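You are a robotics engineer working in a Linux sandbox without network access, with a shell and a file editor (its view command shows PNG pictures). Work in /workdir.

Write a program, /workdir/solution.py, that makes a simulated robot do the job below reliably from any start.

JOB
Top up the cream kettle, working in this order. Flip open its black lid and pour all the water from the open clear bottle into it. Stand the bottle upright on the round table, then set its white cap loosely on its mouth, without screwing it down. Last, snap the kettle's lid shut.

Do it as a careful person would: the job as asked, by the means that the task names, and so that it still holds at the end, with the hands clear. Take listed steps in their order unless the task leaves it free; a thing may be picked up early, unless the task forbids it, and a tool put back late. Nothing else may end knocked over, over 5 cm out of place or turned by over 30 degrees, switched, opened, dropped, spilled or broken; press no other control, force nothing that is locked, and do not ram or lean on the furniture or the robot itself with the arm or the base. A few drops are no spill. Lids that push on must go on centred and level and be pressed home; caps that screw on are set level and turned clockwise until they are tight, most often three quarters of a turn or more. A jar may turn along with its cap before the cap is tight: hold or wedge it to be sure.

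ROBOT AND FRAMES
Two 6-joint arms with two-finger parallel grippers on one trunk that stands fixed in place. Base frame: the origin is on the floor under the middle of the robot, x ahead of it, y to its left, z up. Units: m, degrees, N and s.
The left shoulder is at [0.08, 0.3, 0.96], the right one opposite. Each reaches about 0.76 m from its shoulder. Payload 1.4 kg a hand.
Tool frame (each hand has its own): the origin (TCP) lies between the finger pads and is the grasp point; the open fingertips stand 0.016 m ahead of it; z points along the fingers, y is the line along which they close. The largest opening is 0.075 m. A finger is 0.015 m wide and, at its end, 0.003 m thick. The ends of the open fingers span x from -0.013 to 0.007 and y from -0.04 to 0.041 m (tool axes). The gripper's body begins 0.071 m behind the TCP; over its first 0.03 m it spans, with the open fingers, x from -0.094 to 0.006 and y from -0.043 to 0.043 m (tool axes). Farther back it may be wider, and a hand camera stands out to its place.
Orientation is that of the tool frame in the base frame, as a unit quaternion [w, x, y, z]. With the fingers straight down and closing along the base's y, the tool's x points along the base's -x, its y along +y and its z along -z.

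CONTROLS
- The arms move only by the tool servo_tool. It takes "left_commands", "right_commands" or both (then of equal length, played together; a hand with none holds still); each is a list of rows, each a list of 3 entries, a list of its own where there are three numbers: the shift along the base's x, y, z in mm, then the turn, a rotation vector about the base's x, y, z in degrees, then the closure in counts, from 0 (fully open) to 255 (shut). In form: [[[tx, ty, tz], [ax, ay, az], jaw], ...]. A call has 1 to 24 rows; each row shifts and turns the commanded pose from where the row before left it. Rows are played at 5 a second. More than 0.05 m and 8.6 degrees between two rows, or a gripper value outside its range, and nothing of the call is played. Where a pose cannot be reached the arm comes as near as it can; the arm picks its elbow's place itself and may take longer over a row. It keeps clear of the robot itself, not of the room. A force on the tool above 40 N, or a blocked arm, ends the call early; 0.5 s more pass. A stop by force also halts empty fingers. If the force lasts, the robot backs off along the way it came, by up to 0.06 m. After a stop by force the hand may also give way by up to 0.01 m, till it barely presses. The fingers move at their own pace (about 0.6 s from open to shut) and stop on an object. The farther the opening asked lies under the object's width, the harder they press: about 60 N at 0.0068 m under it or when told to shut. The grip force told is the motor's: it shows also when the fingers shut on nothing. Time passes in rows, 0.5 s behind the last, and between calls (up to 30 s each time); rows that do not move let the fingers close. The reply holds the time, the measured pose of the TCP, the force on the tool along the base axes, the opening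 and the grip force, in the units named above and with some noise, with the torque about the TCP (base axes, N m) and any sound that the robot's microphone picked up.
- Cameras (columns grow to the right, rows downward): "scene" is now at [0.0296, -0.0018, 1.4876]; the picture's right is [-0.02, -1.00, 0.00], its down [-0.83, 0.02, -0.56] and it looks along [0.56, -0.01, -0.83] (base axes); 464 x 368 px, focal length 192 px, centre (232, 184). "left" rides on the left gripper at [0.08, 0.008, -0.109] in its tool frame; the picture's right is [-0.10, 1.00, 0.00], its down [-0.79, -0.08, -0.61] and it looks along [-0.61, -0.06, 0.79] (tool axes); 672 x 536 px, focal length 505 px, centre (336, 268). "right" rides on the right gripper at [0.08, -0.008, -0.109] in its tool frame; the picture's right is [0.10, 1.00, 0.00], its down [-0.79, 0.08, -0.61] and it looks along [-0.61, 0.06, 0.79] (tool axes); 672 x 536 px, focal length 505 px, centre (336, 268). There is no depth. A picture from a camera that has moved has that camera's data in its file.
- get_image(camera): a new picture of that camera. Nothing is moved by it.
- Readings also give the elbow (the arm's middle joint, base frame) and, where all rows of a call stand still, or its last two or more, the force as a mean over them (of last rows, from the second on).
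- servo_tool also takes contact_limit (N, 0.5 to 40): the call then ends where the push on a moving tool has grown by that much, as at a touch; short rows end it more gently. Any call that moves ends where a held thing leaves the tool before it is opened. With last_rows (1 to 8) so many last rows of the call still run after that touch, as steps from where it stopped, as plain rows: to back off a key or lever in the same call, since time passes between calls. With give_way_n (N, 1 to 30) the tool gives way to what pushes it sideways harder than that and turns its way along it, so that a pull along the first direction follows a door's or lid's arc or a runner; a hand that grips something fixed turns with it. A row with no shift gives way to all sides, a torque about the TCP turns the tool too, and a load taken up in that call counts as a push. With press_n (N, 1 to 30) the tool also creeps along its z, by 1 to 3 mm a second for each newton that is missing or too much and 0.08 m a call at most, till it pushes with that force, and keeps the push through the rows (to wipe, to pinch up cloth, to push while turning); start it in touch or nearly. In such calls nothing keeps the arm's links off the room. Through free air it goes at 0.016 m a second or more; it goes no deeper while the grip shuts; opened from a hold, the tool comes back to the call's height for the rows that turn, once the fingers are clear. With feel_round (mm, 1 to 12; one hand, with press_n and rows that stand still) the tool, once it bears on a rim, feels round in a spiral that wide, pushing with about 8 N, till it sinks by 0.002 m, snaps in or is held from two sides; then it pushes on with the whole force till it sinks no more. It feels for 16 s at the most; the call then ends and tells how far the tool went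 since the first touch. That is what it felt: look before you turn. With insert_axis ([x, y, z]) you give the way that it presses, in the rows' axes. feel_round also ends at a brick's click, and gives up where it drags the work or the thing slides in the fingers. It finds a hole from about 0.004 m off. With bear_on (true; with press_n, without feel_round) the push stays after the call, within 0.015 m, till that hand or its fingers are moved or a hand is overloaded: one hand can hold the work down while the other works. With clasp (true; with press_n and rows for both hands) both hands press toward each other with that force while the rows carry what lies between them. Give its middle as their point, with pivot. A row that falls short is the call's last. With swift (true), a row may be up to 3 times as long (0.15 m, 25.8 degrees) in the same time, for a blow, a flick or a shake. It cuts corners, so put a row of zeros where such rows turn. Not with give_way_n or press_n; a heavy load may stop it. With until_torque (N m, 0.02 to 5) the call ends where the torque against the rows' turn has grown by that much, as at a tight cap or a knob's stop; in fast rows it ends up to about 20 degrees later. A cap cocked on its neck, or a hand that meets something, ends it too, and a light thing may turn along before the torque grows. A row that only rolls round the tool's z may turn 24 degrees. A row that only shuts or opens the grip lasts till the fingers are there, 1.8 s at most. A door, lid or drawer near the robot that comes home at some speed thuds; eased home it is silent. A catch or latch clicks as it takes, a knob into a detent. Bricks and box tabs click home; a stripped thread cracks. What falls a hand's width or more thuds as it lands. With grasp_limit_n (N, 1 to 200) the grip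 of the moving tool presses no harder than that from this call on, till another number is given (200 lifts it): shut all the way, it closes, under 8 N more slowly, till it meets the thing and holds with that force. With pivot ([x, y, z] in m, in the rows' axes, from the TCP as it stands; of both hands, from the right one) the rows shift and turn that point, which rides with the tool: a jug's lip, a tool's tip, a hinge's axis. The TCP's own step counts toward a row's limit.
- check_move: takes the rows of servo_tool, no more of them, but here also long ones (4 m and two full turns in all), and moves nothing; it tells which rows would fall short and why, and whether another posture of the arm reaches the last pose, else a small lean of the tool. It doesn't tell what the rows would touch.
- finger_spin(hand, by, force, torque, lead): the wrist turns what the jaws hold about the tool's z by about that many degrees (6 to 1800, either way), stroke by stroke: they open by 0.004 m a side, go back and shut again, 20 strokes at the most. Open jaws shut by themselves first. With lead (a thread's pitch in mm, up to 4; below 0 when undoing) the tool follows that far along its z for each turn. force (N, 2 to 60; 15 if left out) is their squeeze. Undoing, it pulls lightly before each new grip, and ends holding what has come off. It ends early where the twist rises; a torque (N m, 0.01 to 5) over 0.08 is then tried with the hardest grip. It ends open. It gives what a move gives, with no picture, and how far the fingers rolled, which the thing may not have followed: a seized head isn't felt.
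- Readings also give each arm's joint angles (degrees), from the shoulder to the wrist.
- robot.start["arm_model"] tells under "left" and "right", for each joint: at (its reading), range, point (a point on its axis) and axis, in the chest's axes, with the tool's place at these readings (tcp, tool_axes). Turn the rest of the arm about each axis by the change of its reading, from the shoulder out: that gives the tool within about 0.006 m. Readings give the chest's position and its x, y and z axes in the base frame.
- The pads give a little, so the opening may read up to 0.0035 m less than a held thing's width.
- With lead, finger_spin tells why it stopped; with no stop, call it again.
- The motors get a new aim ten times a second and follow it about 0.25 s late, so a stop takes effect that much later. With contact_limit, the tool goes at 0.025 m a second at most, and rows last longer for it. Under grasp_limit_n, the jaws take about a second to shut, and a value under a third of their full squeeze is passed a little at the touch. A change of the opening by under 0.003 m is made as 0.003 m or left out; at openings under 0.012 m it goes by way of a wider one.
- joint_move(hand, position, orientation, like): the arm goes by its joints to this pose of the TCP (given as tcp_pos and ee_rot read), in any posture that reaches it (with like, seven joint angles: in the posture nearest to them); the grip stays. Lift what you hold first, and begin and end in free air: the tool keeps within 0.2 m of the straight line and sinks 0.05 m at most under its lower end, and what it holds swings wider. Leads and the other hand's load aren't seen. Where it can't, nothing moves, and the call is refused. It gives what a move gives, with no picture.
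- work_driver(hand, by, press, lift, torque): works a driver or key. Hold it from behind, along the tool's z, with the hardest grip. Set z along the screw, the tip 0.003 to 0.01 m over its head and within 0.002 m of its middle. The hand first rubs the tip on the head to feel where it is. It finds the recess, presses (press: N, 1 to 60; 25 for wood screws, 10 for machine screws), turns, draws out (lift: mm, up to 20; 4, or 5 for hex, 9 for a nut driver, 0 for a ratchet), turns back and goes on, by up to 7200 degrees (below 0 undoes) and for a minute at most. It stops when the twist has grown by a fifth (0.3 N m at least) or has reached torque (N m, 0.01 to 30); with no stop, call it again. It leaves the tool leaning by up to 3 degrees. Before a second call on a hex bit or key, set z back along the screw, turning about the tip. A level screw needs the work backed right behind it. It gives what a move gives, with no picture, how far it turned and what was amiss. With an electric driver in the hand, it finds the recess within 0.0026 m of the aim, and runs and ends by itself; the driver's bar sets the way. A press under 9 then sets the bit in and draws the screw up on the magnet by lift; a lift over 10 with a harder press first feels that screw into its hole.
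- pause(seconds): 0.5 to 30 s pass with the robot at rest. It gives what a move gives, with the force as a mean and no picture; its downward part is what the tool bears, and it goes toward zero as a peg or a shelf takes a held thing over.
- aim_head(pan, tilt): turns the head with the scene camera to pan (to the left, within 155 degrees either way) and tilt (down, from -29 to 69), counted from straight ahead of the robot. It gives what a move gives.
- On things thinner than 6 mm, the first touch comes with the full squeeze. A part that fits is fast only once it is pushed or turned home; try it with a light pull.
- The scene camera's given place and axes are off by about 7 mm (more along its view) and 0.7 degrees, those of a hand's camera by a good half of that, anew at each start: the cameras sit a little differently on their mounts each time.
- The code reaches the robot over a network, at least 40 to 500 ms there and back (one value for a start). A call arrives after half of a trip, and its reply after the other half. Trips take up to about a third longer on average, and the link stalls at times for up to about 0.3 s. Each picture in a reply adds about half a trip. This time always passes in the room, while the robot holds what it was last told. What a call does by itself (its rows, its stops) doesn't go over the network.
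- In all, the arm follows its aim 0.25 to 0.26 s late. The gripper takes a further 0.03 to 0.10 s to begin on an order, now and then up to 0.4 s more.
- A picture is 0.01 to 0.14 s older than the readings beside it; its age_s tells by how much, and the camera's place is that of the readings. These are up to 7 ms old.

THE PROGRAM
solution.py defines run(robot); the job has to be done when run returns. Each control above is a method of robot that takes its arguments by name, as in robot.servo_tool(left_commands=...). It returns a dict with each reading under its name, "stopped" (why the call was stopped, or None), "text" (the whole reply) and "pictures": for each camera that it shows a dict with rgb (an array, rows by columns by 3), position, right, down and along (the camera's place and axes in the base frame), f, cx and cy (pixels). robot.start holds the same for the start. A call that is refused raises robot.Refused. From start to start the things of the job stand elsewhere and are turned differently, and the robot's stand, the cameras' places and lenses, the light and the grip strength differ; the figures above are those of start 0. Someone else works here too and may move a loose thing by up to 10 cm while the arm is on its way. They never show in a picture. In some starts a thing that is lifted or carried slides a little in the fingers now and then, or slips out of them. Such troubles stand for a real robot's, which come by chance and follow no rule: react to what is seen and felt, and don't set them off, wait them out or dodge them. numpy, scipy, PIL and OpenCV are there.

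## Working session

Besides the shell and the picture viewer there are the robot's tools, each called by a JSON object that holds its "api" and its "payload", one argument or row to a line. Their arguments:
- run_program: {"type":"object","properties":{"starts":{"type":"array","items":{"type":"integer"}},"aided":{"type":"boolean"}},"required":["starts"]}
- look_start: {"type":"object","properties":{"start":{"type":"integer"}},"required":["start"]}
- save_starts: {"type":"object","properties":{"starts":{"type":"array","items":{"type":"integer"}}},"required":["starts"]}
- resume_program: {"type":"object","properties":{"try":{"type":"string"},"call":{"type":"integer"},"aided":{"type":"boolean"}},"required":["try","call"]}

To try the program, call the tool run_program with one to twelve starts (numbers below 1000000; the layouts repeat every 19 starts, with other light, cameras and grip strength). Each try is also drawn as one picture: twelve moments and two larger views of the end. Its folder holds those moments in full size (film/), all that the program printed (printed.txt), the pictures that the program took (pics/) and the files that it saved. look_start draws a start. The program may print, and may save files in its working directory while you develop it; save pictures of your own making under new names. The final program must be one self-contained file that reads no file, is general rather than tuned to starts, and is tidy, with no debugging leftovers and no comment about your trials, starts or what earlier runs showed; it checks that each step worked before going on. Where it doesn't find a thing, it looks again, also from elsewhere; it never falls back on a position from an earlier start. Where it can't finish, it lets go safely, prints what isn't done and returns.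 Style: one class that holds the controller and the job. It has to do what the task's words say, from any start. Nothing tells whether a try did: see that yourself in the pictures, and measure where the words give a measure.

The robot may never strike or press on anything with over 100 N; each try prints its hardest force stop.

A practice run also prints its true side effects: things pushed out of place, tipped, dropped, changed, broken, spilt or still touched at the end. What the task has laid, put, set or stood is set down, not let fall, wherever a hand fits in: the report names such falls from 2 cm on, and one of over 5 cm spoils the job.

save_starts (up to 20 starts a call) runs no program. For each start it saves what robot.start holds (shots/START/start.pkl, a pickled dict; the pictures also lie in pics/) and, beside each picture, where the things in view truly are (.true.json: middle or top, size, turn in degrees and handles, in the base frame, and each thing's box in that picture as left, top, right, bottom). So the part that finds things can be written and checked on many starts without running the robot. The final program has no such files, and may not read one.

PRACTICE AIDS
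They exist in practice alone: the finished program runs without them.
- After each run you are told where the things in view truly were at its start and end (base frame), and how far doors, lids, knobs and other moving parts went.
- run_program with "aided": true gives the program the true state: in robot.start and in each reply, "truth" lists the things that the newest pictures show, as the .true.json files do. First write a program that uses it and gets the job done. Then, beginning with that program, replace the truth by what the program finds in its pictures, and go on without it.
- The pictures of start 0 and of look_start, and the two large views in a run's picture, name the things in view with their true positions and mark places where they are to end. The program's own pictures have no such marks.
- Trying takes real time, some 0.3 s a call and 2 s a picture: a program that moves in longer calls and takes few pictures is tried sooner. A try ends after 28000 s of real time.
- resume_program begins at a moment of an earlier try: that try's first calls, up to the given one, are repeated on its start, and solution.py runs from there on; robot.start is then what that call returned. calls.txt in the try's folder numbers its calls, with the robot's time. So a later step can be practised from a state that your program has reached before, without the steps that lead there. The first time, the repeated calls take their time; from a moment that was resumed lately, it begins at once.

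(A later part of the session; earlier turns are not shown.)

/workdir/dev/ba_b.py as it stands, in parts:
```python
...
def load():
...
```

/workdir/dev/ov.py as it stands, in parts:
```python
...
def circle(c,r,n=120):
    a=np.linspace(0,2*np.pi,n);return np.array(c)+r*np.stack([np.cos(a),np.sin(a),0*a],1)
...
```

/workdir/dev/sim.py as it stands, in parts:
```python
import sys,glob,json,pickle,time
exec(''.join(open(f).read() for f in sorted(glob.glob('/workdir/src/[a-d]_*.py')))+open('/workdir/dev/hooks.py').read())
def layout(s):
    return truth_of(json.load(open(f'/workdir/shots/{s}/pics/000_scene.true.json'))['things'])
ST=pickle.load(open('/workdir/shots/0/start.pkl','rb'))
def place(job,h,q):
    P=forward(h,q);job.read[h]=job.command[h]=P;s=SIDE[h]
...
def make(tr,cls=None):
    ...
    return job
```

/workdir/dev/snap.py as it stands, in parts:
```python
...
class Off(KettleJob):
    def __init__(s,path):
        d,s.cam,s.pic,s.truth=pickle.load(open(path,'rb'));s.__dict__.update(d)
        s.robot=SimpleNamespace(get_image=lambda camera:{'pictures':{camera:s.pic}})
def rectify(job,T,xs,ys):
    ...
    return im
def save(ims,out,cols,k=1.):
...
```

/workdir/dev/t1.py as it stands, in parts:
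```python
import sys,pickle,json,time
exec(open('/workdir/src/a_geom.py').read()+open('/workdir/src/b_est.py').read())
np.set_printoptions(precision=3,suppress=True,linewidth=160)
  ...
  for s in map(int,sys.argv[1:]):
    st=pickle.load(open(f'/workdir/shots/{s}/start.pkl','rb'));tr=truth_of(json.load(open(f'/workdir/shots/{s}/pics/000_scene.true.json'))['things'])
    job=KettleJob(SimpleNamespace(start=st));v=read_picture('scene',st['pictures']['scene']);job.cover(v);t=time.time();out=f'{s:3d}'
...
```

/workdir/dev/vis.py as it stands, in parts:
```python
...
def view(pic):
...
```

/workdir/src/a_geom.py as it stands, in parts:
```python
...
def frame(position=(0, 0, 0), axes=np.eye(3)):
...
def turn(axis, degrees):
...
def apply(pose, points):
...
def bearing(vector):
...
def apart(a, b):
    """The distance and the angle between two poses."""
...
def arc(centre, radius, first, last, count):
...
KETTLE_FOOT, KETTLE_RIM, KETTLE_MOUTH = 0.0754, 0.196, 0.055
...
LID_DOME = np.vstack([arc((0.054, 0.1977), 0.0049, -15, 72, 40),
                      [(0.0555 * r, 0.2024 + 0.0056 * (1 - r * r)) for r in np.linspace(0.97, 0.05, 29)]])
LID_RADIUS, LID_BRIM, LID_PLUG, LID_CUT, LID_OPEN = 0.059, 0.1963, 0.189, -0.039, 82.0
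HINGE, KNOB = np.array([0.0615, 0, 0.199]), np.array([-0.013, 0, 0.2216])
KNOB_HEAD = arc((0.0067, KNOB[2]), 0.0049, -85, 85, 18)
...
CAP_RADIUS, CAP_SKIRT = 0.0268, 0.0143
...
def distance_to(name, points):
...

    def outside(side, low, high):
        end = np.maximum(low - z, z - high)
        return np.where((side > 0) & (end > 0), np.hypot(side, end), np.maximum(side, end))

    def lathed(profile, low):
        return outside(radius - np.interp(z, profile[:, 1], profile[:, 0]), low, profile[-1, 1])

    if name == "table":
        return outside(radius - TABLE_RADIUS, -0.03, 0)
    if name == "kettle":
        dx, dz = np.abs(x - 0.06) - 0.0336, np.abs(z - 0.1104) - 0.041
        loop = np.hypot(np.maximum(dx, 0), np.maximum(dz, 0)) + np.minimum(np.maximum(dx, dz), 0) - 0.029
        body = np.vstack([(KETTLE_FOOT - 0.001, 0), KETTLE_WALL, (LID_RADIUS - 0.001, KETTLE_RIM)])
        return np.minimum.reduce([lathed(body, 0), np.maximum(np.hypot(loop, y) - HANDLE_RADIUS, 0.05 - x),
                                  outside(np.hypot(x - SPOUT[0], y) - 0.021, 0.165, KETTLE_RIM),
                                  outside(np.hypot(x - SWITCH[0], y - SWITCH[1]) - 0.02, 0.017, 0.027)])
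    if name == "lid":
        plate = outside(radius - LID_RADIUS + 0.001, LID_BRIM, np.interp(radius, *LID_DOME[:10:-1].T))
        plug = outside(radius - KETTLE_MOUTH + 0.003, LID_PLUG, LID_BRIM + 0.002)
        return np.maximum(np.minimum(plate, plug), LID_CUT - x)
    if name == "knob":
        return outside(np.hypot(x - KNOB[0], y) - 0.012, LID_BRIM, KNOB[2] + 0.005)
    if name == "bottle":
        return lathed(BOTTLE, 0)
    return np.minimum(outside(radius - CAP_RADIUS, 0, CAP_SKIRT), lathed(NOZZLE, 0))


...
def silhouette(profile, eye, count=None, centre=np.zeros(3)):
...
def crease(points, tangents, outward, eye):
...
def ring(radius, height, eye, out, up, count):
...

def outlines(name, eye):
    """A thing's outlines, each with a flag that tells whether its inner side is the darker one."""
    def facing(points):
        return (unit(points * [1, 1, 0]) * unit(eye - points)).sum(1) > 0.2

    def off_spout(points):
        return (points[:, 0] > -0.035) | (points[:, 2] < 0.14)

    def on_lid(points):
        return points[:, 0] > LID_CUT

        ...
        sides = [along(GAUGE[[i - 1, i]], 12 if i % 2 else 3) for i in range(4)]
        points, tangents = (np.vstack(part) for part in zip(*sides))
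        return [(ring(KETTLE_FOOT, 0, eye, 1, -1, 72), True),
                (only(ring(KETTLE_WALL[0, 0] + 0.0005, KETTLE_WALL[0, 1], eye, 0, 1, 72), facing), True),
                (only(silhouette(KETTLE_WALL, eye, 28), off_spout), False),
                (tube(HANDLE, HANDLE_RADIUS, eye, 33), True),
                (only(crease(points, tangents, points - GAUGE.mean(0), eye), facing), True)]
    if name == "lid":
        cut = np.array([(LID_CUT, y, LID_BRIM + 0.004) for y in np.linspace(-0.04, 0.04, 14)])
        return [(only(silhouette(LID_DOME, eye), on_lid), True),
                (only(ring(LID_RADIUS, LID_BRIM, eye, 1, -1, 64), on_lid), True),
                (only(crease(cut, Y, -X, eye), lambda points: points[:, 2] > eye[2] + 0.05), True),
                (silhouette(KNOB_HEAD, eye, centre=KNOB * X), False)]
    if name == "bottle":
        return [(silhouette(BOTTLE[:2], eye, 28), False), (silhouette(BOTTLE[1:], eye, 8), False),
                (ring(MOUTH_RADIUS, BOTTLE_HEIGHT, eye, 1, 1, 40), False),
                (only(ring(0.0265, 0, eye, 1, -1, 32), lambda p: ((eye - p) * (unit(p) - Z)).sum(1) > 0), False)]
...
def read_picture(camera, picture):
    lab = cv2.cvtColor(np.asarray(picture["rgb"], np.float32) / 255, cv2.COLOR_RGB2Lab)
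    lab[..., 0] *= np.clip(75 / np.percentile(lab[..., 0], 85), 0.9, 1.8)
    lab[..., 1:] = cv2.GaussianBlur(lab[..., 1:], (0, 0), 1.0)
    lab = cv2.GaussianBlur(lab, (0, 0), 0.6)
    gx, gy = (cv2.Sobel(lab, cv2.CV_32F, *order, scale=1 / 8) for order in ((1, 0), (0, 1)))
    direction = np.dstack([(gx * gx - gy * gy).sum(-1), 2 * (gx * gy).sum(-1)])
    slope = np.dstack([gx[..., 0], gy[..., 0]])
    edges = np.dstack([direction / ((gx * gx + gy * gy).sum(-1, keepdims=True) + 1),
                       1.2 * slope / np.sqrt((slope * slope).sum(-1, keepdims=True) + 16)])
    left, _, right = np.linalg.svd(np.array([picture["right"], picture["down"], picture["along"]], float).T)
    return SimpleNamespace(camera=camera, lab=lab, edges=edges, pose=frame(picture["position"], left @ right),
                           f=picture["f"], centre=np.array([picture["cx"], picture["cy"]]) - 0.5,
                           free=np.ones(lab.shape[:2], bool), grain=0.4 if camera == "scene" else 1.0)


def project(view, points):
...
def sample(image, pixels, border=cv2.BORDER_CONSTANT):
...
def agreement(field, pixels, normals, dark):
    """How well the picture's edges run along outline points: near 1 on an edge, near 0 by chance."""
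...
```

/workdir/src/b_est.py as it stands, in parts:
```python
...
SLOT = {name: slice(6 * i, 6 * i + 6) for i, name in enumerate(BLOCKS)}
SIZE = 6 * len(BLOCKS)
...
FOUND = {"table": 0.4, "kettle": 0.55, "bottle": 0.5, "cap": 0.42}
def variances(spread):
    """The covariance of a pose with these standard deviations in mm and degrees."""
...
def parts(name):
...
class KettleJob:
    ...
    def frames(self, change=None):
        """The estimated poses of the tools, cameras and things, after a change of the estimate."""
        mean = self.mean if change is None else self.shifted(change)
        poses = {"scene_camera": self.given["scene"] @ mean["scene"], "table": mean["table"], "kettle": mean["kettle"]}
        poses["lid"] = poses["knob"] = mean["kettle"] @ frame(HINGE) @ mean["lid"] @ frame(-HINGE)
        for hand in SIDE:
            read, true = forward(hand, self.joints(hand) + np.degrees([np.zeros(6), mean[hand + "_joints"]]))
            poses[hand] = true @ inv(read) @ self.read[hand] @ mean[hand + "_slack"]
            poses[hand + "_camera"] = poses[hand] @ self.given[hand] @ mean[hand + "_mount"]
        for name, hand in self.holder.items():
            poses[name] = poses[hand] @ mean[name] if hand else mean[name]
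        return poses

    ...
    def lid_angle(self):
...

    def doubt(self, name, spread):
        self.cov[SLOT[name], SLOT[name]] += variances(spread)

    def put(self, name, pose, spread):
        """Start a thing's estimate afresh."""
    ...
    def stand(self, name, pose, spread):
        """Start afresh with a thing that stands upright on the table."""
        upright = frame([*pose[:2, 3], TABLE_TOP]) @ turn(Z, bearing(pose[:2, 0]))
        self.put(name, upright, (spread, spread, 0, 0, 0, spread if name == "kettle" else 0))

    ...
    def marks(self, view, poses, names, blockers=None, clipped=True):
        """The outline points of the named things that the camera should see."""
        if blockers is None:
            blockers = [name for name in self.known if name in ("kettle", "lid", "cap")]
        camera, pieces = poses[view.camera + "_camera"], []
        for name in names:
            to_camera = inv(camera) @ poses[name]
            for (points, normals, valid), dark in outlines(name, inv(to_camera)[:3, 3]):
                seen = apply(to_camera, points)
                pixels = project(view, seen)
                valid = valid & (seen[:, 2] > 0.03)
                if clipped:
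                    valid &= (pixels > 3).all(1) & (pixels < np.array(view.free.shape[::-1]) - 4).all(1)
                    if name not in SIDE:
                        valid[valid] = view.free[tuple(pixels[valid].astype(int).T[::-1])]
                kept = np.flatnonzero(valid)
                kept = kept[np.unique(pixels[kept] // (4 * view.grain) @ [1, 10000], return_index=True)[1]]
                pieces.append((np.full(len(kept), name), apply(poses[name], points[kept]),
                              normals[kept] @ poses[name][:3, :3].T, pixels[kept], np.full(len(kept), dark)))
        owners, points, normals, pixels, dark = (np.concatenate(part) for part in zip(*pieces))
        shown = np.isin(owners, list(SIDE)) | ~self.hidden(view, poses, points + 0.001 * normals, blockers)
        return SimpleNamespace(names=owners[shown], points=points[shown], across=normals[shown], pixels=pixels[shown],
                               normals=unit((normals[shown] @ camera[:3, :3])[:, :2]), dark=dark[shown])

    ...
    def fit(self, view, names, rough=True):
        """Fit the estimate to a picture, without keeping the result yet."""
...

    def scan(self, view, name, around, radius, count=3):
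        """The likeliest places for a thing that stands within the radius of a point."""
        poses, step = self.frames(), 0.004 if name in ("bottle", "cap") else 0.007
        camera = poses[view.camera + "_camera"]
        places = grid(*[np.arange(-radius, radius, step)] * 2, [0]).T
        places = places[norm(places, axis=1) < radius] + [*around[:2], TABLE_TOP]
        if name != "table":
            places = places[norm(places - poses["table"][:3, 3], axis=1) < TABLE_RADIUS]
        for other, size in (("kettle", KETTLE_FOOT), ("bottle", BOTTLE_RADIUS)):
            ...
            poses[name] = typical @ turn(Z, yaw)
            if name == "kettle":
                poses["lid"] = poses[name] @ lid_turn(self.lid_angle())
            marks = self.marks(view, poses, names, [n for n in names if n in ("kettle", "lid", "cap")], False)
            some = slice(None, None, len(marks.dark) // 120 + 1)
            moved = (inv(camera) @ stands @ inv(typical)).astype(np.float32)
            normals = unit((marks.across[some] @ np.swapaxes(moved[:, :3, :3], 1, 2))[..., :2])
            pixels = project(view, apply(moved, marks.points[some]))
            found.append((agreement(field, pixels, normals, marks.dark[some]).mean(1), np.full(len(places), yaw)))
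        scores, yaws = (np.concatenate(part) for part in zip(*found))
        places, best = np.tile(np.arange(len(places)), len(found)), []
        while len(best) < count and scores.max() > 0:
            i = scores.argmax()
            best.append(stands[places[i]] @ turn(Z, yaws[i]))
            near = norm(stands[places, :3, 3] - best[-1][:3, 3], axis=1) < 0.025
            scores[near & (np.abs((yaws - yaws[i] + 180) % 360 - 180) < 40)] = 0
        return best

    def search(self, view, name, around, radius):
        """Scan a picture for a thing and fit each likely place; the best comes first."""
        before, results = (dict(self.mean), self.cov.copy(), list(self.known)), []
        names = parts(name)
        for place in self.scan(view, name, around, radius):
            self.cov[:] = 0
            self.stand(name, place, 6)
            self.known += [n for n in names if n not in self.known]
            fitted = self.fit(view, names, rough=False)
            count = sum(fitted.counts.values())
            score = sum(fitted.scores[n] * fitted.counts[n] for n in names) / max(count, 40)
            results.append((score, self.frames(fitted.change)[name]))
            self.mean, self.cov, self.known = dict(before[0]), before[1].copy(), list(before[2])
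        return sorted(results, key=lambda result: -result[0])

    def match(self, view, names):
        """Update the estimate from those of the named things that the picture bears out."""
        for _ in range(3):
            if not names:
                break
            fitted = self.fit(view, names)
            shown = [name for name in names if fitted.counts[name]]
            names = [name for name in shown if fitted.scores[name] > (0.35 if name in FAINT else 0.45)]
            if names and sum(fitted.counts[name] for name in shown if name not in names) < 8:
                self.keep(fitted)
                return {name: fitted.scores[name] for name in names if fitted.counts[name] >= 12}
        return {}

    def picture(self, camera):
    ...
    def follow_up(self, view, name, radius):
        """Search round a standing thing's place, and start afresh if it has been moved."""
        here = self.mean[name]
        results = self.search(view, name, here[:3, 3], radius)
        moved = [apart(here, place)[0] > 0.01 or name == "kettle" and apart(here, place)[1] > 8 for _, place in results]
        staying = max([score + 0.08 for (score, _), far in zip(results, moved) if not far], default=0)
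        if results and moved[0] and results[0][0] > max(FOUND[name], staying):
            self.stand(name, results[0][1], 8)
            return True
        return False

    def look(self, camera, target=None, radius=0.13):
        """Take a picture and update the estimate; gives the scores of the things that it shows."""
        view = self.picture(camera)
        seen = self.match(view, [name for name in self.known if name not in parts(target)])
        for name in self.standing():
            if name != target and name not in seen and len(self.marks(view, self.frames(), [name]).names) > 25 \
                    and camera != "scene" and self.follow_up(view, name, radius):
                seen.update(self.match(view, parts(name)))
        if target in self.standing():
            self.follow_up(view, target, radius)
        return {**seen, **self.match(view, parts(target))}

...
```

View /tmp/m.png

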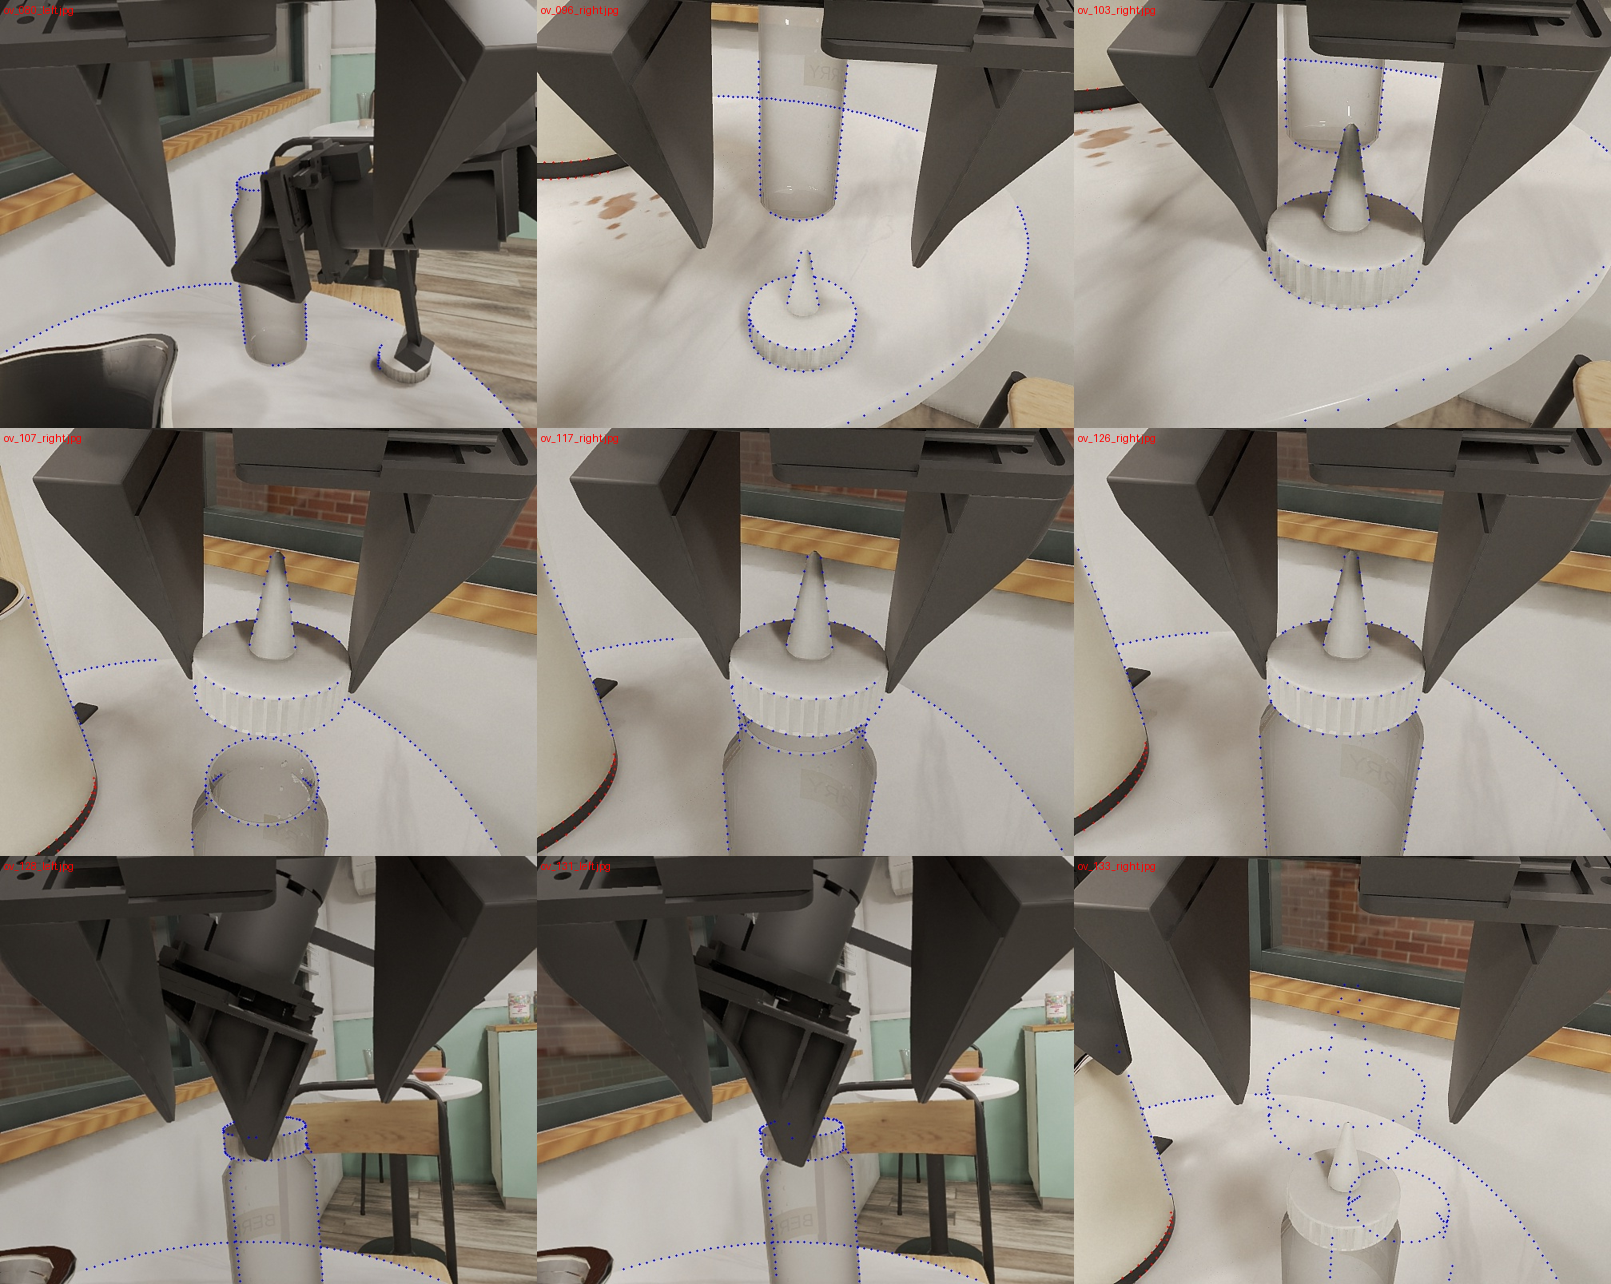

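```bash
cd /workdir && python3 - <<'EOF'
s=open('src/a_geom.py').read()
s=s.replace('''def outlines(name, eye):
''','''def outlines(name, eye, opened):
''')
a=s.index('''    def on_lid(points):''');b=s.index('''    if name == "table":
        return [(ring''')
s=s[:a]+s[b:]
a=s.index('''        cut = np.array([(LID_CUT''');b=s.index('''    if name == "bottle":
        return [(silhouette''')
s=s[:a]+'''        cut = np.array([(LID_CUT + 1e-4, y, LID_BRIM + 0.004) for y in np.linspace(-0.04, 0.04, 14)])
        rims = [silhouette(LID_DOME, eye), ring(LID_RADIUS, LID_BRIM, eye, 1, -1, 64), crease(cut, Y, -X, eye)]
        rims += [ring(KETTLE_MOUTH - 0.003, LID_PLUG, eye, 1, -1, 64)] * opened
        points, normals, valid = (np.concatenate(part) for part in zip(*rims))
        valid &= points[:, 0] > LID_CUT
        outermost = (normals @ points[valid].T).max(1) - (normals * points).sum(1) < 0.001
        return [((points, normals, valid & outermost), True), (silhouette(KNOB_HEAD, eye, centre=KNOB * X), False)]
'''+s[b:]
s=s.replace('''    left, _, right = np.linalg.svd(''','''    white = np.median(lab[lab[..., 0] > np.percentile(lab[..., 0], 75)], axis=0)
    tinted = np.clip(np.maximum(norm(lab[..., 1:] - white[1:], axis=-1) / 4 - 1, 3.5 - 7 * lab[..., 0] / white[0]), 0, 1)
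    left, _, right = np.linalg.svd(''')
s=s.replace('''SimpleNamespace(camera=camera, lab=lab, edges=edges, pose=frame(picture["position"], left @ right),
                           f=''','''SimpleNamespace(camera=camera, lab=lab, edges=edges, tinted=tinted.astype(np.float32),
                           pose=frame(picture["position"], left @ right),
                           f=''')
open('src/a_geom.py','w').write(s)

s=open('src/b_est.py').read()
s=s.replace("outlines(name, inv(to_camera)[:3, 3])","outlines(name, inv(to_camera)[:3, 3], int(self.lid_angle() > 20))")
s=s.replace('''    def doubt(self, name, spread):
        self.cov[SLOT[name], SLOT[name]] += variances(spread)
''','''    def doubt(self, name, spread, pivot=(0, 0, 0)):
        """Add doubt about a pose, with its turns taken about a point of its frame."""
        lever = np.eye(6)
        lever[:3, 3:] = np.cross(np.eye(3), pivot)
        self.cov[SLOT[name], SLOT[name]] += lever @ variances(spread) @ lever.T
''')
s=s.replace("turn(Z, bearing(pose[:2, 0]))\n        self.put(name, upright","turn(Z, bearing(pose[:2, 0]) * (name == \"kettle\"))\n        self.put(name, upright")
s=s.replace('''    def scan(self, view, name, around, radius, count=3):''','''    def blemish(self, view, name, places):
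        """A cap is white, so colour or dark where it would be counts against a place."""
        if name != "cap":
            return np.zeros(len(places))
        top = np.insert(np.vstack([arc(0, 0.008, 0, 240, 3), arc(0, 0.02, 0, 315, 8)]), 2, CAP_SKIRT / 2, 1)
        pixels = project(view, apply(inv(self.pose(view.camera + "_camera")), places[:, None] + top))
        return 0.6 * sample(view.tinted * view.free, pixels).mean(1)

    def scan(self, view, name, around, radius, count=3):''')
s=s.replace('''            found.append((agreement(field, pixels, normals, marks.dark[some]).mean(1), np.full(len(places), yaw)))''','''            found.append((agreement(field, pixels, normals, marks.dark[some]).mean(1) - self.blemish(view, name, places),
                          np.full(len(places), yaw)))''')
a=s.index('    def search(');b=s.index('    def match(')
s=s[:a]+'''    def weigh_place(self, view, name, place, rough=False):
        """Fit a standing thing near a place, leaving the estimate as it is; gives the score and the pose."""
        before, names = (dict(self.mean), self.cov, self.known), parts(name)
        self.cov, self.known = np.zeros((SIZE, SIZE)), list(dict.fromkeys(self.known + names))
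        self.stand(name, place, 6)
        fitted = self.fit(view, names, rough)
        place = self.frames(fitted.change)[name]
        self.mean, self.cov, self.known = before
        score = sum(fitted.scores[n] * fitted.counts[n] for n in names) / max(sum(fitted.counts.values()), 40)
        return score - self.blemish(view, name, place[None, :3, 3])[0], place

    def search(self, view, name, around, radius):
        """The score and the pose of the best place for a standing thing."""
        return max([self.weigh_place(view, name, place) for place in self.scan(view, name, around, radius)],
                   key=lambda result: result[0], default=(0, frame(around)))

'''+s[b:]
a=s.index('        here = self.mean[name]\n');b=s.index('    def look(')
s=s[:a]+'''        here = self.mean[name]
        score, place = self.search(view, name, here[:3, 3], radius)
        distance, angle = apart(here, place)
        if score < FOUND[name] or distance < 0.01 and angle < 8:
            return False
        if self.weigh_place(view, name, here, rough=True)[0] + 0.08 > score:
            return False
        self.stand(name, place, 8)
        return True

'''+s[b:]
open('src/b_est.py','w').write(s)
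EOF
cat > dev/t3.py <<'EOF'
from sim import *
for s in range(19):
    st=pickle.load(open(f'/workdir/shots/{s}/start.pkl','rb'));tr=layout(s)
    j=KettleJob(SimpleNamespace(start=st,get_image=lambda camera:st));v=j.picture('scene');t=time.time();o=[]
    for n in ('table','kettle','bottle','cap'):
        c=(.6,0,.72) if n=='table' else j.mean['table'][:3,3]
        rs=sorted([j.weigh_place(v,n,p) for p in j.scan(v,n,c,.3)],key=lambda r:-r[0])
        j.stand(n,rs[0][1],15)
        if n=='kettle': j.put('lid',np.eye(4),[0]*6)
        o.append(n+' '+' '.join('%.2f/%d'%(r[0],1000*apart(r[1],tr[n])[0] if n in tr else -1) for r in rs[:3 if n in('cap','bottle') else 2]))
    print(s,' | '.join(o),'%.1fs'%(time.time()-t))
EOF
cd dev && python3 t3.py
```

```text
0 table 0.61/11 0.34/30 | kettle 0.68/15 0.53/14 | bottle 0.61/17 0.43/62 0.36/30 | cap 0.51/13 0.47/95 0.42/220 1.5s
1 table 0.62/10 0.27/244 | kettle 0.70/8 0.60/8 | bottle 0.72/4 0.56/27 0.54/17 | cap 0.63/5 0.44/345 -0.04/422 1.5s
2 table 0.57/9 0.29/269 | kettle 0.71/12 0.55/12 | bottle 0.69/8 0.53/20 0.47/43 | cap 0.48/9 0.34/224 0.33/272 1.5s
3 table 0.73/10 0.26/294 | kettle 0.87/7 0.70/7 | bottle 0.65/10 0.48/39 0.10/251 | cap 0.30/308 0.24/269 0.08/345 1.7s
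4 table 0.79/9 0.34/13 | kettle 0.77/8 0.52/10 | bottle 0.63/2 0.47/39 0.41/317 | cap 0.52/168 0.46/11 0.00/403 1.4s
5 table 0.68/7 0.29/16 | kettle 0.74/3 0.63/3 | bottle 0.53/3 0.43/362 0.30/370 | cap 0.41/2 0.33/259 0.31/212 1.4s
6 table 0.77/7 0.29/239 | kettle 0.62/7 0.48/6 | bottle 0.71/7 0.56/23 0.46/21 | cap 0.38/9 0.26/324 0.24/333 1.4s
7 table 0.74/9 0.31/13 | kettle 0.65/7 0.51/7 | bottle 0.64/6 0.51/18 0.38/50 | cap 0.53/4 0.40/244 0.27/376 1.4s
8 table 0.77/13 0.26/9 | kettle 0.76/8 0.63/12 | bottle 0.68/12 0.60/43 0.30/262 | cap 0.58/9 0.37/152 0.08/298 1.7s
9 table 0.91/8 0.62/13 | kettle 0.58/6 0.54/7 | bottle 0.67/7 0.53/53 0.41/44 | cap 0.67/7 0.57/288 0.27/139 1.6s
10 table 0.71/3 0.30/26 | kettle 0.66/7 0.55/8 | bottle 0.73/5 0.48/31 0.46/66 | cap 0.61/3 0.30/273 0.26/125 1.5s
11 table 0.66/3 0.27/275 | kettle 0.78/5 0.68/5 | bottle 0.64/1 0.47/230 0.39/36 | cap 0.41/3 0.31/86 0.30/404 1.8s
12 table 0.49/6 0.25/279 | kettle 0.62/6 0.61/9 | bottle 0.64/8 0.49/23 0.47/26 | cap 0.53/3 0.32/271 0.30/255 1.4s
13 table 0.73/9 0.28/269 | kettle 0.82/11 0.59/11 | bottle 0.68/10 0.40/35 0.35/421 | cap 0.64/11 0.42/150 0.33/340 1.5s
14 table 0.80/4 0.26/146 | kettle 0.85/2 0.64/1 | bottle 0.61/3 0.48/31 0.34/190 | cap 0.56/5 0.45/128 0.42/150 1.4s
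15 table 0.81/6 0.25/316 | kettle 0.81/5 0.60/5 | bottle 0.59/39 0.58/6 0.40/173 | cap 0.51/9 0.37/141 0.05/263 1.6s
16 table 0.68/14 0.36/29 | kettle 0.69/7 0.57/6 | bottle 0.64/10 0.55/37 0.45/53 | cap 0.38/217 0.37/10 -0.03/372 1.4s
17 table 0.83/6 0.31/306 | kettle 0.84/6 0.62/5 | bottle 0.62/9 0.50/45 0.34/210 | cap 0.52/7 0.03/173 0.02/199 1.5s
18 table 0.85/11 0.28/20 | kettle 0.75/13 0.61/12 | bottle 0.46/9 0.44/283 0.41/60 | cap 0.42/139 0.38/13 0.36/113 1.5s
```

```bash
cd /workdir/dev && cat > /tmp/d3.py <<'EOF'
import sys;sys.path.insert(0,'/workdir/dev')
from snap import *
ims=[]
for s in (3,4,16,18,9,0):
    st=pickle.load(open(f'/workdir/shots/{s}/start.pkl','rb'));tr=layout(s)
    j=KettleJob(SimpleNamespace(start=st,get_image=lambda camera:st));v=j.picture('scene')
    C=inv(j.pose('scene_camera'))
    for n in ('table','kettle','bottle','cap'):
        c=(.6,0,.72) if n=='table' else j.mean['table'][:3,3]
        rs=sorted([j.weigh_place(v,n,p) for p in j.scan(v,n,c,.3)],key=lambda r:-r[0])
        j.stand(n,rs[0][1],15)
        if n=='kettle': j.put('lid',np.eye(4),[0]*6)
    c=project(v,apply(C,j.mean['table'][:3,3])).astype(int);x0,y0=c[0]-80,c[1]-70
    im=np.array(st['pictures']['scene']['rgb'],np.uint8)[y0:y0+140,x0:x0+160];im=cv2.resize(im,None,fx=3.2,fy=3.2,interpolation=cv2.INTER_CUBIC)
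    for i,(sc,p) in enumerate(rs+[(0,tr['cap'])]):
        u=((project(v,apply(C,p[:3,3]))-[x0,y0]+.5)*3.2).astype(int);cv2.circle(im,tuple(u.tolist()),30,[(255,0,0),(255,160,0),(255,255,0),(0,200,0)][i],1)
    ims.append(im)
save(ims,'/tmp/m.png',3)
EOF
python3 /tmp/d3.py
```

```text
(no output)
```

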